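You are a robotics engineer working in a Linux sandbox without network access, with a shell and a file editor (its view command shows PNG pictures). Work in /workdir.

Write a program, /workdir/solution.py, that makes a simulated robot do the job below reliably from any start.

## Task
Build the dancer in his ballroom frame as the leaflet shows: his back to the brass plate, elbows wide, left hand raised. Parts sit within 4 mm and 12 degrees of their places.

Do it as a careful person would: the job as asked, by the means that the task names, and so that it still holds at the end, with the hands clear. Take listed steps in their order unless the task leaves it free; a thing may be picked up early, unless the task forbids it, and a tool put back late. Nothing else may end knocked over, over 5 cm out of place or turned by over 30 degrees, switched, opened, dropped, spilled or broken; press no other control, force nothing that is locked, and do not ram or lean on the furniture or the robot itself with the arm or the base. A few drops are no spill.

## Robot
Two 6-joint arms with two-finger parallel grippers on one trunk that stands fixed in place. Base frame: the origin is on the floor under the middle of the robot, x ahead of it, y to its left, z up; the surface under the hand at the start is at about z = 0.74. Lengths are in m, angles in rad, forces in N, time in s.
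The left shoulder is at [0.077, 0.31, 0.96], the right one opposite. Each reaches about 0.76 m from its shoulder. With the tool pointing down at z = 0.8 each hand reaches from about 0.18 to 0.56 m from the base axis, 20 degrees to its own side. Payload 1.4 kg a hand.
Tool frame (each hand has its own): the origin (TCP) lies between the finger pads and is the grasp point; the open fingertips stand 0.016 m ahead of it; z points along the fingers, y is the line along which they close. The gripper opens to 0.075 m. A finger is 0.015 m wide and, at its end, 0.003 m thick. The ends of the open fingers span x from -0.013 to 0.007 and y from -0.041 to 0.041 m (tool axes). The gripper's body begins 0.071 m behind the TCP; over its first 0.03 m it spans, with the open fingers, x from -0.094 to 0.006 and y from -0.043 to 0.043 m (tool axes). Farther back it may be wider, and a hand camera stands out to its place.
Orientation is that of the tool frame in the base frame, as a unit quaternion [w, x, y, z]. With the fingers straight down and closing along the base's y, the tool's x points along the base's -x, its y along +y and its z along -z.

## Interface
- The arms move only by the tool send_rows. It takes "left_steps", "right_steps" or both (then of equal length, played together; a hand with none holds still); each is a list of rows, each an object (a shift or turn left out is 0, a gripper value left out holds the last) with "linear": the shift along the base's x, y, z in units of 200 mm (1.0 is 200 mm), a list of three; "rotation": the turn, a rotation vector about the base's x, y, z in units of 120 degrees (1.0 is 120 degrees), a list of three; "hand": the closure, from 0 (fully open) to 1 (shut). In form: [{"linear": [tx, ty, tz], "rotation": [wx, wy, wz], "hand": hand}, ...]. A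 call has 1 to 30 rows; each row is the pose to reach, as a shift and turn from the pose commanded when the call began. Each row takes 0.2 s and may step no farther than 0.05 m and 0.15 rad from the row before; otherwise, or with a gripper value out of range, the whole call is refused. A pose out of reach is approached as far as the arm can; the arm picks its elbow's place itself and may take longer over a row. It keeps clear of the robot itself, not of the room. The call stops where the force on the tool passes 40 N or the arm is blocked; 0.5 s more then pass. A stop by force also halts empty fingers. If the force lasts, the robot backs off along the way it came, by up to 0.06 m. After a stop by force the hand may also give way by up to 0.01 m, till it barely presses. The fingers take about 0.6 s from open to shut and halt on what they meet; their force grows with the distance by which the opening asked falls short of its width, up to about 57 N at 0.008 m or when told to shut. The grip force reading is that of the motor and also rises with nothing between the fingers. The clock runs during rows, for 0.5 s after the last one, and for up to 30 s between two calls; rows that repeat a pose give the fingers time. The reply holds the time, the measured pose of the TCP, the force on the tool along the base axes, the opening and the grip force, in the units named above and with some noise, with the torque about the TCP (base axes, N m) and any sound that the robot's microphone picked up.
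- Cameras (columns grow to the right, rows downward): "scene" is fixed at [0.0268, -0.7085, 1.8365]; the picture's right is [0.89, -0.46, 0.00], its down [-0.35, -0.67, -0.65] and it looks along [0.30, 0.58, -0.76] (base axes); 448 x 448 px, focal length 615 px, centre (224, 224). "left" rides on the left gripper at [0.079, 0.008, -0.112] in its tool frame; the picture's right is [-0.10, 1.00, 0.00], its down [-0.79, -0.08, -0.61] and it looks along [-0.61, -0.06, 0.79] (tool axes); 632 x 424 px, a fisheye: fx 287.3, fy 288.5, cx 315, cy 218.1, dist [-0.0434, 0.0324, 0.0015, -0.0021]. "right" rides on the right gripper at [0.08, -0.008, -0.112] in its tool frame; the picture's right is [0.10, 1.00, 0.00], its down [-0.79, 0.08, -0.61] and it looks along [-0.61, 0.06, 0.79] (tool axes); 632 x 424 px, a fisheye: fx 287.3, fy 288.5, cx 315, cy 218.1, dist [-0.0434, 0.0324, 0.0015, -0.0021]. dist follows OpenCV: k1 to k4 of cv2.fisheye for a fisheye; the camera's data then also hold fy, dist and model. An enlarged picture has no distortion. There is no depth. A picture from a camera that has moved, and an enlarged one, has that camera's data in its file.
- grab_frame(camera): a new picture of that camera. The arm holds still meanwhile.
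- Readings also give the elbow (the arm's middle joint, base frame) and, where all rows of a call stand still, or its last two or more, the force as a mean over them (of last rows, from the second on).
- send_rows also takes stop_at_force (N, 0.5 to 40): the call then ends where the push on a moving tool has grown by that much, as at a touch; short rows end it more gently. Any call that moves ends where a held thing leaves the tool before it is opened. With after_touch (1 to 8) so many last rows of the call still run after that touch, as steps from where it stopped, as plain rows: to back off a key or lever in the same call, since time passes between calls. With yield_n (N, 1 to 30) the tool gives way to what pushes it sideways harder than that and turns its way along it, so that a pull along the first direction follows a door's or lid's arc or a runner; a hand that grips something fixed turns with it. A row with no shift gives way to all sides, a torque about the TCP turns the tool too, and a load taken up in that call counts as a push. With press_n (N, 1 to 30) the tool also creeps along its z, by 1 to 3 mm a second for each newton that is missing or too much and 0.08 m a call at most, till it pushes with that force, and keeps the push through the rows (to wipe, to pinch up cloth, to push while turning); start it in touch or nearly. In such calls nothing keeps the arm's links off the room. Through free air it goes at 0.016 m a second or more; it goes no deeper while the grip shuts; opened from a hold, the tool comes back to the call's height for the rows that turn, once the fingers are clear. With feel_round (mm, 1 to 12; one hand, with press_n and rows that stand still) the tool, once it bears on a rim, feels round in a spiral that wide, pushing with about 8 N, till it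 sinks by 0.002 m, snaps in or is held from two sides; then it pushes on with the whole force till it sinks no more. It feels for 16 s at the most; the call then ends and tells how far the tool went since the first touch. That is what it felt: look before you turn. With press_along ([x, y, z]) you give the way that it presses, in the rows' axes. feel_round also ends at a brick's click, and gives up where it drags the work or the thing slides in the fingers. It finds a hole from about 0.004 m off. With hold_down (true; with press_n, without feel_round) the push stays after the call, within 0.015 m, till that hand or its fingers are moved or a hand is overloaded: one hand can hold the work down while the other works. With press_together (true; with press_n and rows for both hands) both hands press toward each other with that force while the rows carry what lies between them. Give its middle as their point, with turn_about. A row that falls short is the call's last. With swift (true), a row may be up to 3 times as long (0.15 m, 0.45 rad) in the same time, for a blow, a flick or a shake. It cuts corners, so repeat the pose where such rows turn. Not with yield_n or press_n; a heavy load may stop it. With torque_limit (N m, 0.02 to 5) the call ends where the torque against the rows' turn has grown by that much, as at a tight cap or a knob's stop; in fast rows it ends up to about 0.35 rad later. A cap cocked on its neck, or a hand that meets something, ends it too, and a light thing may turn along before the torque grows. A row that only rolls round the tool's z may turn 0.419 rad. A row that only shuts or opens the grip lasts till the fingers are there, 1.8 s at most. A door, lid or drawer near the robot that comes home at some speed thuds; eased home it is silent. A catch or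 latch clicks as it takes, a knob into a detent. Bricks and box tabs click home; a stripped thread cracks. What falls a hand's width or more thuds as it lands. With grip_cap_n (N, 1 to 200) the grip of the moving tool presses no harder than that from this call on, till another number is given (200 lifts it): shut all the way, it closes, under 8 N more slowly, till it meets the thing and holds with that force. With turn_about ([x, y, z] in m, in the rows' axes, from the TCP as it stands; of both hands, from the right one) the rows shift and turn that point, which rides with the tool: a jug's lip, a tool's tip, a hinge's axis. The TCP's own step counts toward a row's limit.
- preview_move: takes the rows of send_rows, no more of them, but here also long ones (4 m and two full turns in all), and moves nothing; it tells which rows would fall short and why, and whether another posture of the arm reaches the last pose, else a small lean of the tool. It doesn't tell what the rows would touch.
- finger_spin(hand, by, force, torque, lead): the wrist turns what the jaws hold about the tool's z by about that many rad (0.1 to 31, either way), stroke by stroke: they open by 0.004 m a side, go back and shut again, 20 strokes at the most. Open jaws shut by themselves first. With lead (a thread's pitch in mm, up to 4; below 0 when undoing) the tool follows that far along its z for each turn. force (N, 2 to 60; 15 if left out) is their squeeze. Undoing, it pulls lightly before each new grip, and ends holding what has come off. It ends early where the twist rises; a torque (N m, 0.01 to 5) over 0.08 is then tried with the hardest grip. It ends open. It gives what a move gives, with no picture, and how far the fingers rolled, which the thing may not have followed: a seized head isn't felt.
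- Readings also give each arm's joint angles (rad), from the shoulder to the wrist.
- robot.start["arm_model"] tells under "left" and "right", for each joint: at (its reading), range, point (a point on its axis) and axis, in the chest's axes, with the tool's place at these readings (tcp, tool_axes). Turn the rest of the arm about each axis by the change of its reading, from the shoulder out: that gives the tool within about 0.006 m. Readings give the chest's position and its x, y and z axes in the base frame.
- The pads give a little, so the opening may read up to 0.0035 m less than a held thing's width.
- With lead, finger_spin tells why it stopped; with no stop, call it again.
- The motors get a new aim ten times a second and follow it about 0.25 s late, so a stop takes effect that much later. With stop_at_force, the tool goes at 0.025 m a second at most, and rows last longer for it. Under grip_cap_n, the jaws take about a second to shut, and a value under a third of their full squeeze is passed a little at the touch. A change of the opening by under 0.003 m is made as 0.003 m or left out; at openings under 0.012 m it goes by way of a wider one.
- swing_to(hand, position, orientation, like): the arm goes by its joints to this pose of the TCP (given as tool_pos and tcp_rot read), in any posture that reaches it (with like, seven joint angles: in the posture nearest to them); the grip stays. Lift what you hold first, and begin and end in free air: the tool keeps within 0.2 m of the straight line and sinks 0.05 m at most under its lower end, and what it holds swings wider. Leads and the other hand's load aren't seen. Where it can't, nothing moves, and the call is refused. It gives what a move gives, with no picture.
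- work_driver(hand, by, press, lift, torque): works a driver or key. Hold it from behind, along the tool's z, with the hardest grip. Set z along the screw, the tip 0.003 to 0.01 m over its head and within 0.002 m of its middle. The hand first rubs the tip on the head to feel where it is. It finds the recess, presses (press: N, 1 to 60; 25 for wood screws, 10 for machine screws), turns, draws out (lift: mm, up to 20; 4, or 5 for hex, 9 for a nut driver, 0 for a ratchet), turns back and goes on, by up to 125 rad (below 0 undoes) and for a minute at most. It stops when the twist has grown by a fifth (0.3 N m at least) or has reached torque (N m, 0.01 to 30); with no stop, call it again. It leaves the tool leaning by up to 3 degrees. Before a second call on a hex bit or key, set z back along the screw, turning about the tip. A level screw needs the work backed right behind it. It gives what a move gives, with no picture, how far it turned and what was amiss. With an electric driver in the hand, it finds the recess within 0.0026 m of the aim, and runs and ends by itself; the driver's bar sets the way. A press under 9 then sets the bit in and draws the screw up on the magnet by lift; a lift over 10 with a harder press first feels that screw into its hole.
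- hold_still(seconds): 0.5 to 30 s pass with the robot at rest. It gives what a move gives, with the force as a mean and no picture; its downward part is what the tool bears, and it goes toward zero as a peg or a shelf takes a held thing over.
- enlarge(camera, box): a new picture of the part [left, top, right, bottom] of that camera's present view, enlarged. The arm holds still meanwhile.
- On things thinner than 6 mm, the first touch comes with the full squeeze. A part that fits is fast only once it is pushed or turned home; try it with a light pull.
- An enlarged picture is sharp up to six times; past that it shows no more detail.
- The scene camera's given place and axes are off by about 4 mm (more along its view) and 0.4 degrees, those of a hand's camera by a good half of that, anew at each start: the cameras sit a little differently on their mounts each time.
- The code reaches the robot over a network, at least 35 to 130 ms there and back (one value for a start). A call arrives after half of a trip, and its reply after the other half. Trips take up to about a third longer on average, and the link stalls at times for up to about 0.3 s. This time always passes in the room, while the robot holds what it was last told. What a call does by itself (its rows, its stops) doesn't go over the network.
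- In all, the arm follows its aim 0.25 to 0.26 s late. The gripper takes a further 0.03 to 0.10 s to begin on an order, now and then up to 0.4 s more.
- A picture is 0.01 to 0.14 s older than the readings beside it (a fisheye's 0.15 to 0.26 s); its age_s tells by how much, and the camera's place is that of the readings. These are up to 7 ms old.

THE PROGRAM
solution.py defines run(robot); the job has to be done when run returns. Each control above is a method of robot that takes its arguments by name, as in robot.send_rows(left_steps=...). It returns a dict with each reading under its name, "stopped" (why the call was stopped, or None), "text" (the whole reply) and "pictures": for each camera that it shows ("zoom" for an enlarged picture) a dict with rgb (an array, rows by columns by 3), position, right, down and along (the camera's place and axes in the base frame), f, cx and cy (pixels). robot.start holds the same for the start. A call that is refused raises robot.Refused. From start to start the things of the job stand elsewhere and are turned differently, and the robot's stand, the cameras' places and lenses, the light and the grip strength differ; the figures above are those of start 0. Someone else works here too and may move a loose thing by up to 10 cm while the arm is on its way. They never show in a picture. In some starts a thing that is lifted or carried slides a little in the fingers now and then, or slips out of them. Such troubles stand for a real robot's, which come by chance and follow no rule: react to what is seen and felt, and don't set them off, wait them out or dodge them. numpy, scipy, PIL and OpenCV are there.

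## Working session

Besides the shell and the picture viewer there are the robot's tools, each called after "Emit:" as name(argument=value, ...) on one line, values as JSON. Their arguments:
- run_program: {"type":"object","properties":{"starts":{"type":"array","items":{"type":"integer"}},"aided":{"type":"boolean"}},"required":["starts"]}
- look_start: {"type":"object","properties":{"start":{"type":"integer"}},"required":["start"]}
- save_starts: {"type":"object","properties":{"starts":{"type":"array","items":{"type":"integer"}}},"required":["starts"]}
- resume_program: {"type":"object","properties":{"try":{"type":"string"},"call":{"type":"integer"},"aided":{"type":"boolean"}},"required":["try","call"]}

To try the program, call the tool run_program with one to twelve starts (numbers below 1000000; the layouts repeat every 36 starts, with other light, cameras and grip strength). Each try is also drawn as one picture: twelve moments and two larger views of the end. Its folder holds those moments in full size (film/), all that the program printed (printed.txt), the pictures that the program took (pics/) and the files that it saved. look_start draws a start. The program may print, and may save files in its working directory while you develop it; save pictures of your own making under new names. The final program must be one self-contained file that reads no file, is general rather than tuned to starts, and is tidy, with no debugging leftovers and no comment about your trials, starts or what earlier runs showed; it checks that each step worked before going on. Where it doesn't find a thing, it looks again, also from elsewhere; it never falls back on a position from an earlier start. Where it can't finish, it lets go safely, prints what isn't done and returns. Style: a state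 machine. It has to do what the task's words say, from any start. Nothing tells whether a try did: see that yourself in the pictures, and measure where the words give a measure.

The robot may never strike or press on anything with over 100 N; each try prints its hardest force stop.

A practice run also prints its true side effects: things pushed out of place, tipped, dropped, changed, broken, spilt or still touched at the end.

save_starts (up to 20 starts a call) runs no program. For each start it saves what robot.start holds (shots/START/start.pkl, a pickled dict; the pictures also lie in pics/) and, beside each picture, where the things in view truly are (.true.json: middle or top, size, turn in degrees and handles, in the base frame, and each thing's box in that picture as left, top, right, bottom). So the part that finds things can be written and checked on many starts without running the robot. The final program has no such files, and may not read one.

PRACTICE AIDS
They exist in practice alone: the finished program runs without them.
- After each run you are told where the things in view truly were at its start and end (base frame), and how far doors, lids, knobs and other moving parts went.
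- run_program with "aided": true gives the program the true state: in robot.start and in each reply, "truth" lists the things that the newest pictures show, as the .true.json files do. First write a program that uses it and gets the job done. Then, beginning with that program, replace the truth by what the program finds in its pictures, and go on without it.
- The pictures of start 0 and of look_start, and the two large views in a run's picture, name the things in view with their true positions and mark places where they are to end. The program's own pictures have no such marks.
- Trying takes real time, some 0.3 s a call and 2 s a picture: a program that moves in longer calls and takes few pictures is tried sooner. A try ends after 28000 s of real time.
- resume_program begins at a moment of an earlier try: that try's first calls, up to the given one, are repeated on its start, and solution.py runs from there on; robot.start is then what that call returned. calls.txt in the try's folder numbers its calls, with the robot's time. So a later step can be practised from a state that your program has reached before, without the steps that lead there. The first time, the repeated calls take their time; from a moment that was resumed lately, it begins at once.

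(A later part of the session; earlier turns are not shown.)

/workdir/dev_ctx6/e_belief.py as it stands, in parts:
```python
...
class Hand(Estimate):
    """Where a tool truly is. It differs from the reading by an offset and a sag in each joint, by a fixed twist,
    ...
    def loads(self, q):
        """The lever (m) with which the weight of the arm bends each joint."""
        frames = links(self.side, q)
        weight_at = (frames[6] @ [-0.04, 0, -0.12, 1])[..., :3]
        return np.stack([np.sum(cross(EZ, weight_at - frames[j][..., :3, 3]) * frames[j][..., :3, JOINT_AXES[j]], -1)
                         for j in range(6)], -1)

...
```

```bash
cd /workdir/dev; cat e_belief.py h_room.py
```

```text
from d_parts import *


# ---------------------------------------------------------------- what the robot believes

class Estimate(Node):
    """A pose whose uncertainty the belief keeps, in the room or on a carrier (table, plinth or hand)."""
    carrier = None

    @property
    def chain(self):
        return (self.carrier.chain if self.carrier else []) + [self]

    @property
    def pose(self):
        return chained(self.chain)

    def sensitivity(self):
        return np.eye(6)

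    def correct(self, change):
        self.T = self.T @ untwist(change)


class Hand(Estimate):
    """Where a tool truly is. It differs from the reading by an offset and a sag in each joint, by a fixed twist,
    by a small twist that holds only near the present posture, and by a twist of the arm's base."""
    SPREAD = np.array([.012, .02, .02, .045, .045, .045] + [.05] * 5 + [.004] * 6 + [.001] * 3 + [.004] * 3
                      + [.007, .004, .004, .008, .02, .001])
    LOCAL = slice(17, 23)

    def __init__(self, side):
        super().__init__(np.eye(4))
        self.side, self.errors, self.q = side, np.zeros(len(self.SPREAD)), np.zeros(6)

    def loads(self, q):
        """The lever (m) with which the weight of the arm bends each joint."""
        frames = links(self.side, q)
        weight_at = (frames[6] @ [-0.04, 0, -0.12, 1])[..., :3]
        return np.stack([np.sum(cross(EZ, weight_at - frames[j][..., :3, 3]) * frames[j][..., :3, JOINT_AXES[j]], -1)
                         for j in range(6)], -1)

    def bend(self, q):
        return self.errors[:6] + np.append(0, self.errors[6:11]) * self.loads(q)

    def tip(self):
        return untwist(self.errors[11:17] + self.errors[self.LOCAL])

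    def stand(self):
        base = pose(position=BASE[self.side])
        return base @ untwist(self.errors[23:]) @ inverse(base)

    def true(self, q):
        return self.stand() @ forward(self.side, q + self.bend(q)) @ self.tip()

    def joints(self, T, rough=False):
        """The joint readings at which the tool truly has these poses."""
        q = solve_joints(self.side, inverse(self.stand()) @ T @ inverse(self.tip()))
        if rough:
            return q - self.bend(self.q)
        return q - self.bend(q - self.bend(q - self.bend(q)))

    def sensitivity(self):
        back = np.kron(np.eye(2), self.T[:3, :3].T)
        by_joint = back @ jacobian(self.side, self.q + self.bend(self.q), self.T[:3, 3])
        by_base = np.eye(6)
        by_base[:3, 3:] = cross(np.eye(3), self.T[:3, 3] - BASE[self.side]).T
        return np.hstack([by_joint, (by_joint * self.loads(self.q))[:, 1:], np.eye(6), np.eye(6), back @ by_base])

    def correct(self, change):
        self.errors += change
        self.T = self.true(self.q)


class Thing(Estimate):
    """A rigid thing."""

    def __init__(self, kind, shape, T, carrier=None):
        super().__init__(T)
        self.kind, self.shape, self.carrier = kind, shape, carrier

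    @property
    def middle(self):
        return apply(self.pose, self.shape.middle)

    def put(self, T, carrier):
        """Sets the thing's pose in the room, and lets it ride on a carrier from now on."""
        self.T, self.carrier = inverse(carrier.pose) @ T, carrier

    def scatter(self, shift, lift, tilt, yaw, up=EZ):
        """The covariance, in own axes, of a play about the thing's middle: across and along a direction in the room."""
        back = self.pose[:3, :3].T @ frame(up, [0.8, 0.5, 0.33])
        carry = np.block([[back, cross(np.eye(3), self.shape.middle) @ back], [np.zeros((3, 3)), back]])
        return carry * np.square([shift, shift, lift, tilt, tilt, yaw]) @ carry.T


class Belief:
    """A Kalman filter over both hands, both camera mounts and all things."""

    def __init__(self):
        self.slots, self.P = {}, np.zeros((0, 0))

    def restart(self, estimate, covariance):
        """Makes an estimate independent of all others."""
        if estimate not in self.slots:
            self.slots[estimate] = slice(len(self.P), len(self.P) + len(covariance))
            self.P = block_diag(self.P, covariance)
        s = self.slots[estimate]
        self.P[s] = self.P[:, s] = 0
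        self.P[s, s] = covariance

    def loosen(self, estimate, covariance):
        s = self.slots[estimate]
        self.P[s, s] += covariance

    def forget(self, estimate):
        s = self.slots.pop(estimate)
        size = s.stop - s.start
        self.P = np.delete(np.delete(self.P, s, 0), s, 1)
        self.slots = {e: t if t.start < s.start else slice(t.start - size, t.stop - size) for e, t in self.slots.items()}

    def moved(self, hand, q):
        """Takes a new joint reading; the farther the arm went, the less of its local error stays."""
        way = np.abs(q - hand.q).max()
        keep = np.exp(-way / 1.2 - min(20 * way, 0.08))
        s = np.arange(len(self.P))[self.slots[hand]][Hand.LOCAL]
        self.P[s] *= keep
        self.P[:, s] *= keep
        self.P[s, s] += (1 - keep ** 2) * Hand.SPREAD[Hand.LOCAL] ** 2
        hand.errors[Hand.LOCAL] *= keep
        hand.q = q
        hand.T = hand.true(q)

    def relate(self, views):
        """The estimates that the views depend on, and how their poses follow the filter's state."""
        chains = [chain for picture, things, _ in views for chain in [picture.chain] + [c for _, c in things]]
        nodes = list(dict.fromkeys(node for chain in chains for node in chain if node in self.slots))
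        A = np.zeros((6 * len(nodes), len(self.P)))
        for k, node in enumerate(nodes):
            A[6 * k:6 * k + 6, self.slots[node]] = node.sensitivity()
            node.expect(None)
        return nodes, A

    def propose(self, views, reach, count=160, nudges=()):
        """Fits the views. The fit has to be accepted or undone before anything else is done."""
        nodes, A = self.relate(views)
        weight = np.linalg.inv(A @ self.P @ A.T + np.eye(len(A)) * 1e-10)
        for node, T in nudges:
            node.T = T
        fit = Fit(views, ladder(reach), count, (nodes, weight))
        fit.A = A
        return fit

    def accept(self, fit):
        n = len(fit.A)
        gain = self.P @ fit.A.T @ fit.weight[:n, :n]
        change = gain @ fit.offsets()[:n]
        self.P -= gain @ (np.linalg.inv(fit.weight[:n, :n]) - np.linalg.inv(fit.H)[:n, :n]) @ gain.T
        self.P = (self.P + self.P.T) / 2
        fit.undo()
        for estimate, s in self.slots.items():
            estimate.correct(change[s])
from g_arm import *


# ---------------------------------------------------------------- the room: looking and getting about

def sphere(count):
    k = np.arange(count) + 0.5
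    z, around = 1 - 2 * k / count, k * np.pi * (3 - 5 ** 0.5)
    return np.stack([np.sqrt(1 - z * z) * np.cos(around), np.sqrt(1 - z * z) * np.sin(around), z], 1)


# How well a pose is known: across and along the upright (for a grip, the line of the fingers), in tilt and about it.
PLAY, GRIP_PLAY, SEAT_PLAY = (1.5 * MM, 1.5 * MM, 0.05, 0.05), (2 * MM, 0.7 * MM, 0.04, 0.08), (0.5 * MM, 1 * MM, 0.02, 0.04)
OPEN = 17 * MM    # the clearance that quick moves need
REST = {'left': np.array([0.7, -0.45, 0.2, 1.2, 0, 0]), 'right': np.array([-0.7, -0.45, 0.2, 1.2, 0, 0])}


class Room:
    """Both arms and everything that they know of."""

    def __init__(self, robot):
        self.robot, self.belief, self.random = robot, Belief(), np.random.default_rng(0)
        self.arms = [Arm(robot, side, self.belief) for side in ('left', 'right')]
        self.arms[0].other, self.arms[1].other = self.arms[::-1]
        self.table = Estimate(pose(position=(0.4, 0.13, TABLE_HEIGHT)))
        self.belief.restart(self.table, np.diag(np.square([0.1, 0.1, 1e-4, 2e-4, 2e-4, 0.01])))
        self.mats = [self.add('mat', MAT, shifted(self.table.T, side * MAT_OFFSET * EY), (6 * MM, 1e-4, 2e-4, 0.025), self.table)
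                     for side in (1, -1)]
        self.stands = [Thing('stands', shape, np.eye(4), mat) for shape, mat in zip(STANDS, self.mats)]
        self.basket = Thing('basket', BASKET, np.eye(4), self.table)
        self.beam = Thing('beam', BEAM, np.eye(4))
        self.leaflet = self.plinth = None
        self.parts, self.unknown, self.lost = [], [], []

    def holder(self, part):
        return next((arm for arm in self.arms if arm.held is part), None)

    @property
    def things(self):
        found = [thing for thing in (self.leaflet, self.plinth) if thing]
        return self.mats + self.stands + [self.basket, self.beam] + found + self.parts

    @property
    def loose(self):
        return [part for part in self.parts if part.carrier is not self.plinth]

    def remove(self, part):
        self.parts.remove(part)
        self.lost.append(part.middle)
        self.belief.forget(part)

    def mat_near(self, point):
        return self.mats[int(point[1] < self.table.T[1, 3])]

    def add(self, kind, shape, T, play, carrier=None):
        carrier = carrier or self.mat_near(T[:3, 3])
        thing = Thing(kind, shape, inverse(carrier.pose) @ T, carrier)
        self.belief.restart(thing, thing.scatter(*play))
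        return thing

    def assume(self, part, T, carrier):
        """Takes a part to be in about this pose, whatever was known before."""
        part.put(T, carrier)
        held = isinstance(carrier, Hand)
        self.belief.restart(part, part.scatter(*GRIP_PLAY, carrier.T[:3, 1]) if held else part.scatter(*PLAY))

    # ------------------------------------------------------------ looking

    def snap(self, arm, point=None, width=None):
        """A whole picture, or an enlarged one around a point."""
        picture, other = arm.frame() if point is None else arm.zoom(point, width), arm.other
        picture.blockers += [(finger.shape, finger.chain) for finger in other.fingers]
        picture.blockers += [(shape, [Node(T)]) for shape, T in other.outline(other.tool)[2:] if picture.may_show(shape, T)]
        return picture

    def views(self, pictures, things):
        """For each picture, those of the things that it may show, and what else may hide them."""
        views = []
        for picture in pictures:
            near = [thing for thing in dict.fromkeys(self.things + things) if picture.may_show(thing.shape, thing.pose)]
            views.append((picture, [(t.shape, t.chain) for t in near if t in things],
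                          [(t.shape, t.chain) for t in near if t not in things and t.kind != 'mat']))
        return views

    def observe(self, pictures, things, reach, count=160, least=0.25):
        """Fits things to pictures and learns from those whose contours are there. Gives each one's support,
        or None where too little of it is in view."""
        verdict = dict.fromkeys(things)
        while things:
            fit = self.belief.propose(self.views(pictures, things), reach, count)
            for thing in things:
                share, points = fit.support(thing)
                verdict[thing] = share if points >= 12 else None
            absent = [thing for thing in things if verdict[thing] is not None and verdict[thing] < least]
            if not absent:
                self.belief.accept(fit)
                break
            fit.undo()
            things = [thing for thing in things if thing not in absent]
        return verdict

    def track(self, thing, pictures):
        """Learns from a loose thing in pictures, and follows it if it has shifted a little.
        Tells whether it is there, or gives None where too little of its place is in view."""
        for shift in (0, 0.01):
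            self.belief.loosen(thing, thing.scatter(shift, 0, 0, 10 * shift))
            share = self.observe(pictures, [thing], 5 * MM + 2 * shift, least=0.45)[thing]
            if share is None or share >= 0.45:
                return share and True
        return False

    def replace(self, old, kind, shape, T):
        """Puts a large thing at a new pose, if there is one."""
        if T is None:
            return old
        if old is None:
            return self.add(kind, shape, T, (4 * MM, 0.2 * MM, 0.001, 0.03), self.table)
        old.put(T, self.table)
        self.belief.restart(old, old.scatter(4 * MM, 0.2 * MM, 0.001, 0.03))
        return old

    def keep(self, picture, arm):
        """Fixes a picture to the table as it is now, for use after the arm has gone on."""
        if self.plinth:
            picture.blockers.append((PLINTH, self.plinth.chain))
        return picture.freeze(self.mats[self.arms.index(arm)])

    # ------------------------------------------------------------ getting about

    def space(self, arm=None, without=(), extra=()):
        """What an arm has to keep clear of; without an arm, the room alone."""
        hands = [a.hand for a in self.arms if arm is None or a is arm]
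        obstacles = [(t.shape, t.pose) for t in self.things + self.unknown if t not in without and t.carrier not in hands]
        floors = [mat.pose for mat in self.mats], self.plinth and self.plinth.pose
        if arm is None:
            return Space(obstacles + list(extra), *floors)
        other = arm.other
        obstacles += hand_outline(other.tool, other.opening)
        return Space(obstacles + list(extra), *floors, ball_centres(other.side, solve_joints(other.side, other.tool)))

    def clearance(self, arm, space, tools):
        """How far the arm, as it is now and with what it holds, would keep from everything."""
        out = np.minimum(space.hand_clear(tools, arm.opening), space.arm_clear(arm.side, tools))
        return out if arm.held is None else np.minimum(out, space.clear(arm.held.shape, tools @ arm.held.T))

    def way_out(self, arm, tool, space):
        """The pose in the open that is safest to reach in a straight line from a tool pose, or the one nearest to that."""
        start = self.clearance(arm, space, tool[None])[0]
        best = 100 * max(OPEN - start, 0), tool
        ways = np.concatenate([[EZ, -tool[:3, 2]], sphere(50)[:35]])
        costs, least = np.zeros(len(ways)), min(slack(arm.hand.joints(tool)), 0.04) - 0.01
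        for distance in np.arange(5, 180, 5) * MM:
            if not len(ways) or costs.min() >= best[0]:
                break
            tools = pose(tool[:3, :3], tool[:3, 3] + ways * distance)
            clear = self.clearance(arm, space, tools)
            costs += 5 * MM * (1 + 3 * np.exp(-(clear - min(start, 0)) / (3 * MM)))
            costs[(clear < min(start, 4 * MM) - 1.2 * MM) | (slack(arm.hand.joints(tools, rough=True)) < least)] = np.inf
            total = costs + 100 * (OPEN - clear).clip(0)
            if total.min() < best[0]:
                best = total.min(), tools[total.argmin()]
            ways, costs = ways[costs < best[0]], costs[costs < best[0]]
        return best[1]

    def route(self, arm, goal, space):
        """Stops (joint readings) on a free way to a tool pose, or None."""
        ends, rest = np.stack([arm.tool, goal]), REST[arm.side]
        lifts = np.array([0.03, 0.06, 0.1, 0.16, 0.24])[:, None]
        near = [pose(T[:3, :3], T[:3, 3] + lifts * way) for T in ends
                for way in (EZ, -T[:3, 2], unit(BASE[arm.side] + 0.3 * EZ - T[:3, 3]))]
        q = arm.hand.joints(np.concatenate([ends] + near))
        mixed = q[0] + self.random.random((60, 1)) * (q[1] - q[0])
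        mixed[:, 1:4] += self.random.random((60, 1)) * (rest[1:4] - mixed[:, 1:4])
        beside = q[:2, None] + self.random.normal(size=(2, 20, 6)) * 0.2
        q = np.concatenate([q, mixed + self.random.normal(size=(60, 6)) * 0.18, *beside, [rest]])
        tools = arm.hand.true(q)
        clear = self.clearance(arm, space, tools)
        keep = (slack(q) > 0.03) & (clear > min(clear[:2].min() + 4 * MM, 22 * MM))
        keep[:2] = True
        q, tools = q[keep], tools[keep]
        shifts, turns = gap(tools[:, None], tools)
        costs = np.maximum(np.maximum(shifts / 0.045, turns / 0.14), np.abs(q[:, None] - q).max(-1) / 0.14) + 3
        checked = set()
        for _ in range(400):
            before = dijkstra(costs, indices=0, return_predecessors=True)[1]
            if before[1] < 0:
                return None
            path = [1]
            while path[0]:
                path.insert(0, before[path[0]])
            for a, b in zip(path, path[1:]):
                if (a, b) not in checked:
                    on_way = arm.hand.true(np.linspace(q[a], q[b], int(costs[a, b] * 4)))
                    shift, angle = gap(on_way[:, None], ends)
                    needed = np.minimum((clear[:2] - 4 * MM + 0.1 * (shift + 0.05 * angle)).min(1), 18 * MM)
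                    if (self.clearance(arm, space, on_way) < needed).any():
                        costs[a, b] = costs[b, a] = 0
                        break
                    checked.add((a, b))
            else:
                return q[path[1:]]
        return None

    def withdraw(self, arm):
        """Takes a hand into the open."""
        tool = self.way_out(arm, arm.tool, self.space(arm))
        if gap(tool, arm.tool)[0] > 1 * MM:
            arm.glide(tool, 8 * MM)

    def travel(self, arm, goal, make_way=True):
        """Takes an arm to a tool pose, or to the open before it; the other arm makes way where it has to."""
        self.withdraw(arm)
        for attempt in range(3):
            space = self.space(arm)
            blocked = self.clearance(arm, space, goal[None]) < np.minimum(self.clearance(arm, self.space(), goal[None]), OPEN) - 2 * MM
            stops = None if make_way and blocked[0] and not attempt else self.route(arm, self.way_out(arm, goal, space), space)
            if stops is not None:
                return arm.follow(stops, 1.0 if arm.held is None else 0.8)
            if make_way:
                self.dismiss(arm.other)
        raise Setback(f'no free way for the {arm.side} arm')

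    def park(self, arm):
        if np.abs(arm.hand.q - REST[arm.side]).max() > 0.1:
            self.travel(arm, arm.hand.true(REST[arm.side]), make_way=False)

    def dismiss(self, arm):
        """Parks an arm; where the other one bars its way, that one goes first."""
        try:
            self.park(arm)
        except Setback:
            self.park(arm.other)
            self.park(arm)

    def viewpoints(self, arm, points, distance, dislike, space, covers):
        """Tool poses, best first, from which the arm's camera sees the points past the covers.
        dislike: the cost of each direction from the points to the camera."""
        count, target = 6000, points.mean(0)
        ways = sphere(count * 2)[:int(count * 1.15)][self.random.permutation(int(count * 1.15))[:count]]
        far, roll = self.random.uniform(0.9, 1.9, count), self.random.uniform(0, 2 * np.pi, count)
        up, aside = self.random.uniform(12, 30, count) * DEG, self.random.uniform(-20, 20, count) * DEG
        axes = frame(-ways, [0.3, 0.9, 0.1]) @ about(2, roll) @ about(1, aside) @ about(0, -up)
        tools = pose(axes, target + ways * (distance * far)[:, None]) @ inverse(arm.camera)
        q = arm.hand.joints(tools, rough=True)
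        cost = dislike(ways) + 1.5 * np.abs(far - 1) + 0.3 * np.abs(q - arm.hand.q).max(1) + np.abs(up - 18 * DEG) + 0.5 * np.abs(aside)
        cost[(slack(q) < 0.06) | (tools[:, 2, 3] < TABLE_HEIGHT + 0.035)] = np.inf
        order = np.argsort(cost)[:min(400, np.isfinite(cost).sum())]
        found = []
        for batch in np.array_split(order, 8):
            for k in batch[self.clearance(arm, space, tools[batch]) > OPEN + 2 * MM] if len(batch) else ():
                eye = (tools[k] @ arm.camera)[:3, 3]
                own = [(finger.shape, tools[k] @ finger.T) for finger in arm.fingers]
                found.append((cost[k] + 4 * hidden(points, eye, covers + own).mean(), k))
                if len(found) >= 25:
                    break
            if len(found) >= 25:
                break
        return [(cost, tools[k]) for cost, k in sorted(found)[:4]]

    def visit(self, arm, points, distance, dislike, work=(), subject=None):
        """Takes an arm's camera to where it sees the points; tells whether there was such a place.
        work: tool poses that the other arm is about to take; the view is meant for the first."""
        self.withdraw(arm)
        other = arm.other
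        covers = [(t.shape, t.pose) for t in self.things if t.kind != 'mat' and t.carrier is not arm.hand and t is not subject]
        covers += other.outline(work[0] if len(work) else other.tool)
        later = self.space(arm, extra=[item for tool in work for item in other.outline(tool)])
        space = self.space(arm) if len(work) else later
        for _, tool in self.viewpoints(arm, points, distance, dislike, later, covers):
            stops = self.route(arm, tool, space)
            if stops is not None:
                arm.follow(stops)
                return True
        return False
```

```bash
cd /workdir/dev; cat j_find.py; cat t12.py; cat dbg.py ed.py vs.py
```

```text
from i_match import *


# ---------------------------------------------------------------- finding the things of the job

KIT = ['shoe', 'shoe', 'shin', 'shin', 'thigh', 'thigh', 'pelvis', 'waist ring', 'waist ring', 'chest', 'left scapula',
       'right scapula', 'upper arm', 'upper arm', 'raised forearm', 'level forearm', 'raised hand', 'level hand', 'neck ring', 'head']
KIT_AREA, WHOLE_AREA = np.array([(-0.17, -0.47), (0.23, 0.47)]), np.array([(-0.17, -0.58), (0.34, 0.58)])    # table axes
# Where things that haven't been found yet may be: parts, the plinth and the leaflet.
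UNKNOWN = [Shape(block(GREY, (-220, 300), (-520, 520), (100, 110))), Shape(block(GREY, (-200, 200), (-200, 200), (110, 170))),
           Shape(Piece([ring([(140, 0), (300, 0), (450, 265), (290, 265)], y, axis=1) for y in (-520, -10)], PAPER))]


ROUND = ('shin', 'thigh', 'neck ring')    # only the hole tells how these are turned


def variants(kind):
    """Moves, in a part's own axes, after which it looks much the same."""
    shape = SHAPES[kind]
    yaws = (0,) if kind in ROUND + ('pelvis', 'waist ring', 'left scapula', 'right scapula') else (0, np.pi)
    flips = (0,) if kind in ('pelvis', 'waist ring', 'left scapula', 'right scapula', 'chest', 'raised hand') else (0, np.pi)
    return [pose(about(2, yaw) @ about(0, flip), shape.middle) @ pose(position=-shape.middle) for flip in flips for yaw in yaws]


def keyed(kind, T, pictures):
    """The pose of a part, turned about its hole as the pictures show that hole where its outline tells little."""
    for _ in range(2 if kind in ROUND + ('head', 'raised forearm', 'raised hand') else 0):
        yaw = hole_turn(SHAPES[kind], T, pictures)
        if yaw is not None and (kind in ROUND or abs(yaw) < 20 * DEG):
            T = T @ pose(about(2, yaw))
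    return T


class Finder:
    """Finds the table, the plinth, the leaflet and the parts."""

    def __init__(self, room):
        self.room, self.plinth_lost = room, True
        self.greys = {arm: [] for arm in room.arms}

    def explain(self, pictures, without=()):
        """Masks what is known already."""
        room, space = self.room, self.room.space()
        for picture in pictures:
            things = [(t.shape, t.pose) for t in room.things
                      if t.kind != 'mat' and t not in without and picture.may_show(t.shape, t.pose)]
            points = picture.explain(things, TABLE_HEIGHT + MAT_HEIGHT / 2)
            local = apply(inverse(room.table.T), points)[..., :2]
            on_table = ((local > TABLE_LOW + 0.01) & (local < TABLE_HIGH - 0.01)).all(-1)
            margin = 4 if picture.fisheye is None else 1
            picture.bare = ndimage.binary_erosion(picture.open, iterations=margin, border_value=1) \
                & on_table & (np.abs(space.off_mats(points)) > 8 * MM)

    def best_of(self, kind, shape, pictures, poses, reach):
        """Fits a large thing from several rough poses; gives the best fit's support and pose."""
        blockers = [(t.shape, t.chain) for t in self.room.things if t.kind not in ('mat', kind)]
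        found = []
        for T in poses:
            node = Node(T, [0.02, 0.02, 0.002, 0.004, 0.004, 0.15])
            fit = Fit([(picture, [(shape, [node])], blockers) for picture in pictures if picture.may_show(shape, T)], ladder(reach))
            share, count = fit.support()
            found.append((share * min(count / 100, 1), flat(node.T)))
            fit.undo()
        return max(found, key=lambda item: item[0])

    def find_table(self, pictures):
        """Places the table by its green mats; tells whether they were there."""
        room = self.room
        poses = flat_poses(pose(position=TABLE_HEIGHT * EZ), np.arange(0.22, 0.6, 0.008), np.arange(-0.06, 0.32, 0.008))
        points = np.concatenate([apply(mat.T, MAT.skin(0.02)[0][::3]) for mat in room.mats])
        for picture in pictures:
            picture.explain([(BEAM, np.eye(4))], TABLE_HEIGHT)
        room.table.T = poses[scan(pictures, poses, points, GREEN, np.ones(len(points))).argmax()]
        room.observe(pictures, room.mats, 0.035)
        return any((share or 0) > 0.3 for share in room.observe(pictures, room.mats, 0.006).values())

    def learn_grey(self, arm, picture):
        """Learns the table's colour in the arm's camera from a whole picture."""
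        self.explain([picture])
        points = flat_poses(self.room.table.T, np.arange(-0.18, 0.18, 0.01), np.arange(-0.55, 0.55, 0.01))[:, :3, 3]
        pixels = picture.project(points[self.room.space().off_mats(points) > 0.015])
        pixels = pixels[picture.open_at(pixels)]
        if len(pixels) > 50:
            self.greys[arm].append(picture.sample(pixels[None], 1)[0] + arm.grey)
            arm.grey[:] = np.median(np.concatenate(self.greys[arm]), 0)

    def find_plinth(self, pictures):
        """The plinth's pose, from its brown top and its brass plate, or None."""
        self.explain(pictures, [self.room.plinth])
        x, y = grid(np.linspace(-96, 96, 13), np.linspace(-78, 78, 11))
        plate = np.linspace(-45, 45, 8)
        points = np.stack([np.append(x, plate), np.append(y, 0 * plate - 49), np.full(len(x) + 8, 16)], 1) * MM
        inside = (np.abs(x) < 70) & (np.abs(y) < 55)
        outside = (np.abs(x) > 90) | (np.abs(y) > 70)
        paints, weights = np.repeat([BROWN, BRASS], [len(x), 8]), np.append(inside - 0.7 * outside, np.full(8, 4))
        poses = flat_poses(self.room.table.T, np.arange(-0.17, 0.2, 0.015), np.arange(-0.17, 0.18, 0.015))
        core = np.linalg.norm(points[:, :2], axis=1) < 0.06
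        start = poses[scan(pictures, poses, points[core], BROWN, np.ones(core.sum())).argmax()]
        near = np.arange(-0.04, 0.041, 0.01)
        poses = flat_poses(start, near, near, np.arange(40) * 9 * DEG)
        share, T = self.best_of('plinth', PLINTH, pictures, poses[np.argsort(-scan(pictures, poses, points, paints, weights))[:3]], 0.015)
        plate_seen = scan(pictures, T[None], points[-8:], BRASS, np.ones(8))[0]
        return T if share > 0.4 and plate_seen > 1 else None

    def find_leaflet(self, pictures):
        """The leaflet's pose, from the white rim of its board, or None."""
        self.explain(pictures, [self.room.leaflet])
        up, across = np.linspace(8, 290, 12), np.linspace(-200, 200, 16)
        rims = [(np.concatenate([up, up, 0 * across + inset]), np.concatenate([0 * up + 212 - inset, 0 * up - 212 + inset, across]))
                for inset in (8, -12)]
        along, y = np.concatenate(rims, 1)
        points = np.stack([along * 0.5, y, along * 0.866], 1) * MM
        poses = flat_poses(self.room.table.T, np.arange(0.14, 0.35, 0.01), np.arange(-0.34, -0.18, 0.01), np.arange(-18, 19, 3) * DEG)
        scores = scan(pictures, poses, points, PAPER, np.repeat([1, -0.6], len(y) // 2))
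        share, T = self.best_of('leaflet', LEAFLET, pictures, poses[np.argsort(-scores)[:4]], 0.02)
        return T if share > 0.35 else None

    def sweep(self, arm, low, high, sides=3):
        """Enlarged and whole pictures that show the table between two corners (table axes) from several sides."""
        room = self.room
        cells = flat_poses(room.table.T, *[np.arange(a, b + 0.01, 0.04) for a, b in zip(low, high)])[:, :3, 3] + 0.02 * EZ
        cells = cells[cells[:, 0] > 0.172]
        near = np.linalg.norm(cells[:, None] - cells, axis=-1) < 0.1
        need, seen, pictures = np.full(len(cells), sides), [np.zeros_like(cells)], []
        for _ in range(5 * sides):
            for thing in filter(None, [room.basket, room.leaflet, room.plinth]):
                need[thing.shape.depth(apply(inverse(thing.pose), cells - 0.018 * EZ)) < 5 * MM] = 0
            wants = near @ need.clip(0) ** 2 * (need > 0)
            if not wants.any() or (pictures and wants.max() < 3):
                break
            k = wants.argmax()
            wanted, before = near[k] & (need > 0), need.copy()
            earlier = np.array(seen)[:, k]
            if room.visit(arm, cells[wanted], 0.34, lambda ways: 3 * (0.85 - ways[:, 2]).clip(0) + crowding(ways, earlier, 0.5)):
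                pictures.append(self.take_stock(arm, pictures))
                frame = pictures[-1]
                rays = frame.pose[:3, 3] - cells
                ways = unit(rays)
                good = frame.open_at(frame.project(cells)) & (ways[:, 2] > 0.6) & (np.linalg.norm(rays, axis=1) < 0.55) \
                    & (ways @ frame.pose[:3, 2] < -0.72) & (np.sum(np.array(seen) * ways, -1).max(0) < np.cos(0.25))
                while (counts := (near & good & (need > 0)).sum(1) * (1 + 0.5 * wanted)).max() > 3:
                    group = near[counts.argmax()] & good & (need > 0)
                    pictures.append(room.keep(room.snap(arm, (cells[group].min(0) + cells[group].max(0)) / 2, 0.24), arm))
                    shown = good & pictures[-1].contains(pictures[-1].project(cells), 40)
                    seen.append(ways * shown[:, None])
                    need, good = need - shown, good & ~shown & ~group
            if (need == before)[wanted].mean() > 0.5:
                need -= wanted & (need == before)
        return pictures

    def take_stock(self, arm, earlier):
        """Takes a whole picture, which also tells of the hand, the plinth and the leaflet."""
        room = self.room
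        picture = room.snap(arm)
        self.learn_grey(arm, picture)
        room.observe([picture], room.mats + room.stands, 0.012)
        room.observe([picture], arm.fingers, 3 * MM)
        seen = room.plinth is not None and room.track(room.plinth, [picture])
        if seen is False or (seen is None and self.plinth_lost):
            T = self.find_plinth([picture])
            room.plinth = room.replace(room.plinth, 'plinth', PLINTH, T)
            seen = T is not None and room.track(room.plinth, [picture])
        self.plinth_lost = self.plinth_lost if seen is None else not seen
        frames = [p for p in earlier if p.fisheye is not None][-2:] + [picture]
        if room.leaflet is None or room.track(room.leaflet, [picture]) is False:
            room.leaflet = room.replace(room.leaflet, 'leaflet', LEAFLET, self.find_leaflet(frames))
        self.explain([picture])
        return room.keep(picture, arm)

    def survey(self):
        """Finds the table and all that is on it."""
        room = self.room
        pictures = [arm.frame() for arm in room.arms]
        for arm, picture in zip(room.arms, pictures):
            room.observe([picture], arm.fingers, 3 * MM)
        if not self.find_table(pictures):
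            self.look_for_table()
        self.comb(*KIT_AREA)

    def look_for_table(self):
        room = self.room
        for attempt in range(3):
            for arm in room.arms:
                arm.follow([REST[arm.side] * [1 - 0.6 * attempt, 1, 1, 1.2, 1, 1]])
            if self.find_table([room.snap(arm) for arm in room.arms]):
                return
        raise Setback('the table is not to be seen')

    @property
    def missing(self):
        """The kinds of the parts whose places aren't known."""
        kinds = list(KIT)
        for part in self.room.parts:
            kinds.remove(part.kind)
        return kinds

    def comb(self, low, high):
        """Looks over the table between two corners (table axes), checks the parts known there, and finds missing ones."""
        room, pictures = self.room, []
        low, high = np.clip([low, high], *WHOLE_AREA)
        unknown = UNKNOWN[:1] + UNKNOWN[1:2] * self.plinth_lost + UNKNOWN[2:] * (room.leaflet is None)
        if room.plinth:
            room.dismiss(room.arms[0])
            room.dismiss(room.arms[1])
        try:
            room.unknown = [Thing('unknown', shape, np.eye(4), room.table) for shape in unknown]
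            for arm, (a, b) in zip(room.arms, ((max(low[1], 0.03), high[1]), (low[1], min(high[1], -0.03)))):
                if a < b:
                    room.park(arm.other)
                    pictures += self.sweep(arm, (low[0], a), (high[0], b))
        finally:
            room.unknown = []
        if pictures:
            self.check(pictures)
            self.search(pictures, self.missing, low - (0.015, 0.05), high + 0.05)

    def check(self, pictures):
        """Forgets the loose parts that the pictures don't show in their places."""
        room = self.room
        for part in room.loose:
            if any(picture.may_show(part.shape, part.pose) for picture in pictures):
                self.explain(pictures, [part])
                chosen = self.clearest(pictures, part.middle * [1, 1, 0] + (TABLE_HEIGHT + MAT_HEIGHT) * EZ, part.shape.radius)
                if len(chosen) > 2 and self.match(part, part.pose, chosen, 0.8).share < 0.5:
                    print('   gone',part.kind,part.middle*1000) #DBG
                    room.remove(part)

    def match(self, part, T, pictures, play, space=None):
        """A known part fitted to pictures from a pose."""
        blockers = [(t.shape, t.chain) for t in self.room.things if t.kind != 'mat' and t is not part]
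        return Match(part.shape, T, pictures, blockers, space, play)

    def spots(self, pictures, kinds, low, high, attempt):
        """For each kind, the places between two corners (table axes) where such a part is likeliest."""
        room, cell = self.room, 3 * MM
        axes = [np.arange(a, b, cell) for a, b in zip(low, high)]
        ground = flat_poses(room.table.T, *axes)[:, :3, 3]
        ground[:, 2] = room.space().ground(ground, 0)
        levels = np.array([6, 16, 32, 55]) * MM
        volume = evidence(pictures, (ground + levels[:, None, None] * EZ).reshape(-1, 3)).reshape(4, len(axes[0]), len(axes[1]), -1)
        volume[:, ground[:, 0].reshape(volume.shape[1:3]) < 0.16] = 0
        found = {}
        for kind in dict.fromkeys(kinds):
            shape = SHAPES[kind]
            own = np.isin(PART_PAINTS, [piece.colour for piece in shape.pieces if piece.radius > 0.3 * shape.radius])
            layers = volume[..., own].sum(-1)
            plan = ndimage.gaussian_filter(layers[:2].sum(0) + 0.7 * layers[2:].sum(0), shape.radius / 4 / cell)
            peaks = np.flatnonzero((plan == ndimage.maximum_filter(plan, int(shape.radius / cell / 2) * 2 + 1)) & (plan > 0.12))
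            rivals = sum(SHAPES[other].pieces[0].colour == shape.pieces[0].colour for other in kinds)
            found[kind] = ground[peaks[np.argsort(-plan.ravel()[peaks])[:rivals + 3 + 2 * attempt]]]
        return found

    def clearest(self, pictures, spot, radius, count=4):
        """The pictures that show a place best, from differing sides."""
        points = spot + np.concatenate([ring(oval(radius, radius, count=8), z) for z in (0.004, radius)]) * [0.7, 0.7, 1]
        ways = unit(np.array([picture.pose[:3, 3] for picture in pictures]) - spot)
        worth = np.array([picture.open_at(picture.project(points)).mean() ** 2
                          * min(picture.scale(apply(inverse(picture.pose), spot)) / 2000, 1) for picture in pictures])
        chosen = []
        while len(chosen) < count and worth.max() > 0.08:
            k = worth.argmax()
            chosen.append(pictures[k])
            worth *= (np.arccos((ways @ ways[k]).clip(-1, 1)) / 0.3).clip(0.1, 1)
            worth[k] = 0
        return chosen

    def search(self, pictures, kinds, low, high):
        """Looks for parts of these kinds between two corners; adds those that it finds to the room."""
        room, kinds = self.room, list(kinds)
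        for attempt in range(4 if kinds else 0):
            self.explain(pictures, [room.plinth] if attempt > 1 else [])
            space = room.space()
            blockers = [(t.shape, t.chain) for t in room.things if t.kind != 'mat']
            matches = []
            for kind, spots in self.spots(pictures, kinds, low, high, attempt).items():
                shape, rough = SHAPES[kind], []
                for spot in spots:
                    chosen = self.clearest(pictures, spot, shape.radius)
                    lifts = np.arange(0, 9 if attempt < 2 else 50, 4) * MM
                    rough += [(*guess, chosen) for guess in guesses(shape, chosen, spot, space, lifts, 4)] if chosen else []
                rough.sort(key=lambda guess: -guess[0])
                matches += [(kind, Match(shape, T, chosen, blockers, space)) for _, T, chosen in rough[:(6 + 3 * attempt) * kinds.count(kind)]]
            new = []
            for kind, match in sorted(matches, key=lambda item: -item[1].score):
                if kind in kinds and match.share > 0.64 - 0.06 * attempt and match.score > 0 and not any(overlap(match.shape, match.T, t) for t in new):
                    match = self.polish(kind, match, space)
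                    new.append(room.add(kind, match.shape, keyed(kind, match.T, match.pictures), PLAY))
                    print('   found',kind,'attempt',attempt,'share %.2f'%match.share,new[-1].middle*1000) #DBG
                    kinds.remove(kind)
            room.parts += new
            if not kinds:
                break

    def examine(self, part, pictures, moves):
        """Settles the pose of a part from pictures of this moment; False if it isn't there.
        moves: other poses to try, in its own axes."""
        room, holder = self.room, self.room.holder(part)
        fingers = [finger for arm in room.arms for finger in arm.fingers]
        self.explain(pictures, [part])
        room.observe(pictures, fingers, 3 * MM)
        space = None if holder else room.space(without=[part])
        matches = [self.match(part, part.pose, pictures, 0.25, space)]
        matches += [self.match(part, part.pose @ move, pictures, 0.8, space) for move in moves]
        if max(match.share for match in matches) < 0.65 and part.carrier is not room.plinth:
            spread = part.scatter(4 * MM, 0.3 * MM, 0.05, 0.3, holder.tool[:3, 1] if holder else EZ)
            matches += [self.match(part, part.pose @ untwist(slide), pictures, 1.0, space)
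                        for slide in room.random.multivariate_normal(np.zeros(6), spread, 16)]
        best = max(matches, key=lambda match: match.score + 0.04 * abs(match.score) * matches[:2].count(match) * (1 + (match is matches[0])))
        print('   examine',len(pictures),part.kind,' '.join(f'{m.share:.2f}/{m.score:.0f}' for m in matches[:6]),len(matches),f'best {best.share:.2f}','moved',twist(inverse(part.pose)@best.T)*1000) #DBG
        if best.share < 0.45:
            return False
        room.assume(part, keyed(part.kind, best.T, pictures), part.carrier)
        return (room.observe(pictures, [part] + fingers, 2.5 * MM)[part] or 0) > 0.4

    def polish(self, kind, match, space):
        """Tries the poses that look much like a match."""
        tried = [Match(match.shape, match.T @ move, match.pictures, match.blockers, space, 0.6) for move in variants(kind)]
        return max(tried + [match], key=lambda m: m.score)


def crowding(ways, earlier, width):
    """A cost for directions of view that lie near earlier ones."""
    return 2 * (1 - np.arccos((ways @ np.reshape(earlier, (-1, 3)).T).clip(-1, 1)) / width).clip(0).sum(1)


def overlap(shape, T, thing):
    """Whether a shape in a pose takes up the room of a thing."""
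    points = apply(inverse(thing.pose) @ T, shape.skin(shape.radius / 8)[0])
    back = apply(inverse(T) @ thing.pose, thing.shape.skin(thing.shape.radius / 8)[0])
    return max((thing.shape.distance(points) < 1 * MM).mean(), (shape.distance(back) < 1 * MM).mean()) > 0.08
import pickle,numpy as np,glob,sys
np.set_printoptions(precision=1,suppress=True,linewidth=220,floatmode='fixed',sign=' ')
for f in sorted(glob.glob('/workdir/runs/%s_*/out.pkl'%sys.argv[1])):
    out=pickle.load(open(f,'rb'))
    for s in ('left','right'):
        print(f[-16:-8],s)
        for P in dict.fromkeys(o[1] for o in out):
            L=[]
            for name in dict.fromkeys(o[2] for o in out):
                R=[o for o in out if o[:3]==(s,P,name)]
                d=np.array([o[3] for o in R]);e=np.array([o[4] for o in R])*1000
                L.append(' '.join('%4.1f'%v for v in -(d*e).mean(0)))
            print(' ',' | '.join(L),'| sag',' '.join('%4.1f'%v for v in e.mean(0)))
"""dev harness: call counting, checkpoints"""
import pickle,io,time,os,sys,resource
import numpy as np
from b_shape import Shape
def registry():
    R={}
    for mod in list(sys.modules.values()):
        if getattr(mod,'__file__',None) and '/workdir/dev/' in mod.__file__ and os.path.basename(mod.__file__)[1]=='_':
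            for k,v in vars(mod).items():
                if isinstance(v,Shape): R[k]=v
                elif isinstance(v,(list,dict)) and k.isupper():
                    for kk,vv in (v.items() if isinstance(v,dict) else enumerate(v)):
                        if isinstance(vv,Shape): R[f'{k}/{kk}']=vv
    return R
class Spy:
    def __init__(s,robot,first=0):
        s.robot=robot;s.start=robot.start;s.Refused=robot.Refused;s.n=first;s.last=robot.start;s.t0=time.time();s.clock=0
    def __getattr__(s,name):
        f=getattr(s.robot,name)
        def call(**k):
            r=f(**k);s.n+=1;s.last=r;s.clock=r.get('clock',s.clock)
            if r.get('stopped') or 'short' in r.get('text',''): print('   !!',s.n,name,r.get('stopped'),[l for l in r['text'].split('\n') if 'short' in l])
            for l in r.get('text','').split('\n'):
                if 'sound' in l.lower() or 'heard' in l.lower(): print('   !!',s.n,l)
            return r
        return call
    def stamp(s): return f"[{s.n} t={s.clock:.0f} real={time.time()-s.t0:.0f} cpu={time.process_time():.0f} mem={resource.getrusage(0).ru_maxrss//1024}]"
def dump(obj,path):
    ids={id(v):k for k,v in registry().items()}
    class P(pickle.Pickler):
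        def persistent_id(s,o):
            if isinstance(o,Spy): return 'ROBOT'
            if isinstance(o,Shape): return ids.get(id(o))
    with open(path,'wb') as f: P(f).dump(obj)
def load(path,robot=None):
    R=registry()
    class U(pickle.Unpickler):
        def persistent_load(s,k): return robot if k=='ROBOT' else R[k]
    return U(open(path,'rb')).load()
def sub(f,*pairs):
    s=open('/workdir/dev/'+f).read()
    for a,b in pairs:
        assert s.count(a)==1,(f,a,s.count(a))
        s=s.replace(a,b)
    open('/workdir/dev/'+f,'w').write(s)
import cv2,numpy as np,sys
d=sys.argv[1];ims=[cv2.imread(f'/workdir/runs/{d}/v/{int(n):04d}.jpg') for n in sys.argv[2:]]
ims=[cv2.resize(i,None,fx=min(900/i.shape[1],450/i.shape[0]),fy=min(900/i.shape[1],450/i.shape[0]),interpolation=cv2.INTER_AREA) for i in ims]
ims=[np.pad(i,((0,450-i.shape[0]),(0,900-i.shape[1]),(0,0))) for i in ims]
for i,n in zip(ims,sys.argv[2:]): cv2.putText(i,n,(3,14),0,0.5,(0,255,255),1)
if len(ims)>1 and len(ims)%2: ims.append(ims[0]*0)
cv2.imwrite('/workdir/pics/t.png',ims[0] if len(ims)==1 else np.vstack([np.hstack(ims[k:k+2]) for k in range(0,len(ims),2)]))
```

```bash
cd /workdir/dev; python t12.py 027; ls ../runs | tail -20; python - <<'E'
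from g_arm import *
np.set_printoptions(precision=3,suppress=True)
h=Hand('left')
for P in [(-.3,.3,1.2,0,0),(.0,.5,-.3,.6,-1),(.42,.14,-.1,.1,0),(.3,-.1,1.2,0,1),(.75,-.6,.2,-.9,1.2),(.7,-.55,1.3,.3,0)]:
    print(P,h.loads(np.array([1.3,*P])))
E
```

```text
7_start2 left
   5.8  5.1  9.6  8.1  7.4  4.5 |  2.0  0.7  5.7  2.0  3.0  2.5 |  1.8  0.2  2.0  2.3  0.2  1.7 | -1.5 -0.2  1.3 -0.3  1.4 -2.5 | sag -1.0 -0.4  2.3 -1.6  1.4  1.3
   4.7  9.3 12.2 13.3  7.3  6.9 |  2.2  3.4  5.6  5.1  0.2 -0.2 |  3.0  0.9  2.0  4.4 -0.8 -0.7 | -0.4 -0.5 -1.3 -1.6  1.2  0.3 | sag  1.1  0.6  3.8 -0.8  0.2  0.6
   5.6 13.2  9.9 10.1  4.1  6.4 |  1.7  6.7  3.2  2.4  2.1  1.2 |  0.9  4.1  1.3 -0.1  2.0 -0.0 |  0.2 -1.7 -2.1  0.9  1.0 -0.5 | sag -0.2  3.3  0.1  2.5  0.3  0.6
   4.9 10.2  6.7  7.4  7.4  6.3 |  1.9  5.3  3.9 -1.2  1.5 -0.2 |  1.9  3.0  2.5 -0.0  0.0  0.2 |  1.3  0.4 -0.6  0.4  0.1  1.3 | sag -0.8  2.0  1.0  0.3  2.0 -0.5
   4.2 16.6  4.7 11.6  5.7  7.1 |  1.2  8.0  3.6  0.2  1.1  0.1 |  1.1  3.7  2.4 -2.3  1.6 -0.0 |  0.4  1.6  0.9 -2.0  0.4  0.9 | sag  0.5 -0.0  1.2  0.6  1.8  0.3
   3.1 18.2  2.0  4.6  8.1  4.0 |  1.8  4.0 -0.5  2.7 -0.0  0.5 |  0.9  4.2 -1.5 -1.7  0.1  2.3 |  0.7  2.2  1.1 -0.5 -0.1  0.3 | sag -0.1  2.8  1.4  2.1 -0.2  1.1
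7_start2 right
   4.7  8.6  7.3  6.6  5.8  7.9 |  2.1 -0.4  2.4  1.0  1.8  0.2 |  0.5  0.6  2.3  0.2  0.4  2.3 |  1.3  0.3 -0.6  0.1  0.5 -1.4 | sag  1.6 -0.7  2.5 -1.2 -2.5  1.7
   4.4 11.4  9.3  7.3  8.2  6.5 |  2.2  2.6  3.4  0.4 -0.9  0.5 |  0.2  1.2  2.0  0.2  2.4  0.1 | -0.5  1.1 -0.3 -2.9  1.0 -0.5 | sag -1.4  1.7  3.9 -4.2  0.4  2.5
   5.3 12.7  7.1  8.9  4.9  6.6 |  1.5  6.8  5.2  1.9  0.9  1.1 |  0.5  5.4  3.0  1.1  1.6  1.2 |  0.0  0.8  1.4 -1.1  0.5 -0.5 | sag  0.2 -2.4  7.8 -2.8 -2.3  1.8
   5.0 12.9 10.2  4.6  6.8  6.1 |  1.5  2.2 -0.2 -0.6  1.2  0.5 |  1.3  1.4 -0.9  0.7  1.4  0.8 | -0.8 -0.3  0.6  0.7  1.4  3.2 | sag -0.6  2.2  0.2  2.8  0.3 -0.5
   4.2 19.2 10.8  7.8  6.6  8.7 |  1.8  7.4  3.9  5.3  3.7  1.0 |  0.8  4.6  0.8 -1.0  1.8  0.9 | -0.3  4.4  2.5 -0.4  0.7  1.8 | sag  0.2  3.2 -1.2  6.5  0.4  3.3
   4.5 12.8  9.7  5.0  6.9  5.1 |  1.2  6.3  2.7  0.8  1.7  1.2 |  1.0  2.7 -1.5  0.5  0.4  1.0 | -0.8  0.7  2.6  1.4  0.2  1.2 | sag  0.6 -3.0  6.2 -1.0 -1.1  0.3
7_start5 left
   5.7  7.0  9.7  8.1  9.3  6.5 |  1.5  0.7  3.4  2.8  2.8 -0.5 |  2.0  0.6  0.2  0.4  1.3  0.5 | -0.4  1.2  0.7 -0.1  0.4  0.2 | sag -0.7 -0.7  0.9 -0.2  1.3 -0.7
   3.3 10.9  9.9 10.6  9.5  7.2 |  1.3  2.1  4.0  2.9  4.4  2.1 | -0.6  0.8  1.1  4.9  2.6  0.5 |  0.3 -0.4  1.0  1.2 -0.1  1.1 | sag -0.1  1.1  2.6  3.3 -0.7 -0.2
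   4.0 12.7  8.7 14.3  8.6  6.7 |  0.9  7.7  3.5  0.4  2.7  2.3 |  0.3  4.8  1.7  1.0  2.6  1.7 |  0.2  0.4  2.8 -3.3  2.2  0.5 | sag -0.3  1.1  2.4 -0.2  1.1 -1.2
   4.8 10.8  6.1  6.0  6.5  6.6 |  1.7  3.1  1.7  1.7 -0.4  0.5 |  0.5  2.1  0.9 -2.2 -0.8  0.0 | -0.9 -1.3 -0.6 -0.4 -0.1  0.4 | sag  1.3 -0.6  2.8 -0.5 -0.3  1.3
   3.5 17.6 12.2  4.1  8.3  4.3 |  0.6  8.9  4.5  4.4  3.3  1.5 | -1.0  6.8  2.7 -1.5  1.0  2.4 | -0.5  0.4  1.6  1.2  0.2 -0.8 | sag -0.5  2.6  2.1 -5.7  1.7 -2.2
   3.7 13.6  8.9  2.9  9.4  4.4 |  1.5  3.3 -2.0  0.3  1.4  1.4 |  1.1  3.5 -1.5 -1.5  0.8  2.2 | -0.5  1.1  0.1 -0.4  0.0 -1.0 | sag -1.2 -0.7  4.8 -1.0  1.1  0.3
7_start5 right
   6.1  6.6 10.5  8.1  9.7  4.5 |  3.3  2.1  4.0  2.6  0.7  0.1 |  2.6  0.2  2.9 -0.2  1.3 -0.6 |  1.3 -0.1  0.7 -1.5 -1.1 -0.3 | sag  0.3 -1.4  3.9 -1.8  0.8 -1.2
   5.4 10.9 11.0  9.5  7.7  6.9 |  1.5  3.5  5.3  3.0  1.2  1.5 |  1.1  0.3  0.8  0.8  2.5  1.5 |  0.2  1.0  3.2 -2.5  1.0  1.0 | sag -1.5  2.3  0.8  1.1  2.8 -2.1
   4.8 11.8 11.7  7.5  7.4  7.3 |  1.2  6.7  3.6  1.7  4.1  2.0 |  0.4  3.7  4.5 -0.8  3.3  0.9 |  0.9 -0.1 -1.0  4.2 -1.1 -0.2 | sag -0.5 -0.4  4.2 -2.9  0.5  1.0
   3.0 10.5 10.9  7.3  8.4  5.5 |  1.2  4.5  6.6  1.4  2.5 -0.3 |  0.7  2.8  2.5  0.5 -0.1 -0.7 |  0.5  1.1  0.4 -1.2  0.3  1.7 | sag  1.3  0.8  1.2 -1.4 -0.3  0.8
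   4.1 15.2  7.4  7.7  8.7  5.4 |  2.3  7.4  2.7  0.0  2.9  2.1 |  1.1  3.5 -3.0 -0.1  1.7 -0.8 | -0.4  0.4  6.5  4.3 -0.8  1.7 | sag  1.2 -0.4  9.2 -5.3 -0.3 -1.9
   3.5  9.6 11.7  6.0 10.1  6.3 |  1.8  5.3  0.4  3.0  1.9 -0.3 |  1.6  3.0  3.9  2.3  1.2  2.2 |  0.2  1.3  0.2  0.3 -1.0 -0.0 | sag  0.0 -1.8  4.2  2.0  1.5 -1.5
7_start7 left
   5.0  8.5  7.3  4.8  6.5  7.8 |  2.1  1.0  3.9  1.8  2.1  0.0 |  2.4  1.6 -0.5 -0.3  0.1  1.2 | -0.5 -0.1 -0.4  0.0  0.5  0.1 | sag  1.9 -0.2  3.4 -1.5 -1.2  3.2
   2.1 10.7  7.6  3.8 10.0  6.3 | -0.3  4.7  3.2  2.5  3.0  1.9 |  0.5  0.6  3.0  1.8  1.9  1.0 |  0.4 -2.7  4.6 -3.1  1.5 -0.3 | sag -0.0  2.7  0.8 -1.8  1.2  0.7
   3.1 13.7  7.3  8.0  9.3  7.9 |  0.8  5.9  3.6  0.3  1.8  2.8 |  0.9 -0.1 -2.8 -1.5  0.4  0.1 | -0.8  3.8  2.9  1.4 -0.1 -0.2 | sag  0.5  2.1 -0.1 -1.8 -1.6  1.2
   2.4 12.4 12.0  8.3  9.6  7.5 |  0.9  2.8 -3.1  0.6  1.8  1.7 |  0.2  3.4  3.0 -1.7  0.9  1.5 | -0.1 -0.2  1.1  0.9 -0.4  0.3 | sag  2.0  1.1  2.8 -1.4 -1.5  3.5
   4.5 21.3 17.2  4.1  7.0  6.9 |  0.6  4.9 -1.0  2.0  1.6  0.6 |  0.7  6.4  3.7 -1.2  2.1  0.4 |  0.4  5.9  2.7  0.1  0.4 -0.3 | sag  0.9  2.1 -2.4 -1.4 -1.5  0.4
   4.4 14.9  8.8  7.6  8.9  6.8 |  1.1  4.5  3.9 -0.9  0.9  1.8 |  0.6  7.2  4.0  1.7  1.3 -0.1 | -0.3  0.8 -2.9  0.6 -1.1  0.2 | sag  1.1 -0.0  6.1 -3.9 -1.3  2.8
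7_start7 right
   6.3  7.7  8.0  7.2  8.2  2.8 | -0.5  1.1 -0.2  3.5  4.4  0.2 |  0.2  0.2  1.1  0.4  0.1  0.5 |  2.8 -1.3  1.5  0.8  0.9 -0.6 | sag  1.2  0.7 -0.3  0.4 -0.4  0.6
   5.9 11.8  8.9 10.7  4.6  6.8 |  2.8  4.2  2.2  4.1  1.3  0.9 |  1.2  0.8  3.7  2.5 -0.6  1.0 | -0.6  0.5  1.0 -0.7 -0.4  0.4 | sag  0.9  0.8  1.3  0.3 -2.6 -1.3
   4.9 15.4 11.5  6.2  6.1  4.6 |  0.9  7.6  4.2  2.1  2.5  2.1 |  0.5  4.6  0.1  0.4  1.6 -0.0 | -0.2 -1.5 -2.3  1.3 -1.0  0.1 | sag  1.2  0.9  1.5  0.1 -1.4 -0.7
   4.2 10.4  8.2  8.2  6.9  8.0 |  1.5  3.7  1.4  1.2  1.7  0.8 |  0.6  3.0  4.9  1.9  1.1  2.1 | -0.4  1.1 -0.7  0.8  0.7  2.8 | sag -1.1 -0.6  2.5  3.0  1.0 -1.8
   4.8 13.6  1.5 10.5  8.1  6.5 |  0.8  9.4  1.0  0.9  3.9  0.6 |  0.5  0.2 -1.3 -0.6  3.5  1.2 |  0.3  0.5 -0.4 -1.9  0.8  2.1 | sag  1.4  0.2 -1.2 -1.3  1.9 -0.7
   4.9 15.7  6.0  7.1  6.9  7.1 |  2.0  3.5 -4.2  4.5  1.7 -1.2 |  0.2  2.5  2.3  2.7  0.8  2.8 | -0.2  0.4  1.9  1.9 -0.0  1.1 | sag  1.6  0.4  4.5 -2.1 -1.7  1.2
016_start0
017_start0
017_start3
018_start0
019_start3
020_start0
020_start2
020_start4
020_start5
020_start7
020_start8
021_start2
022_start2
023_start2
024_start2
025_start7
026_start2
027_start2
027_start5
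027_start7
(-0.3, 0.3, 1.2, 0, 0) [ 0.     0.207  0.285  0.04  -0.    -0.   ]
(0.0, 0.5, -0.3, 0.6, -1) [ 0.     0.355  0.355  0.111 -0.005  0.003]
(0.42, 0.14, -0.1, 0.1, 0) [ 0.     0.453  0.345  0.106 -0.002 -0.   ]
(0.3, -0.1, 1.2, 0, 1) [ 0.     0.348  0.27   0.018 -0.003 -0.001]
(0.75, -0.6, 0.2, -0.9, 1.2) [ 0.     0.53   0.35   0.099  0.012 -0.003]
(0.7, -0.55, 1.3, 0.3, 0) [ 0.     0.432  0.261  0.01  -0.014 -0.001]
```

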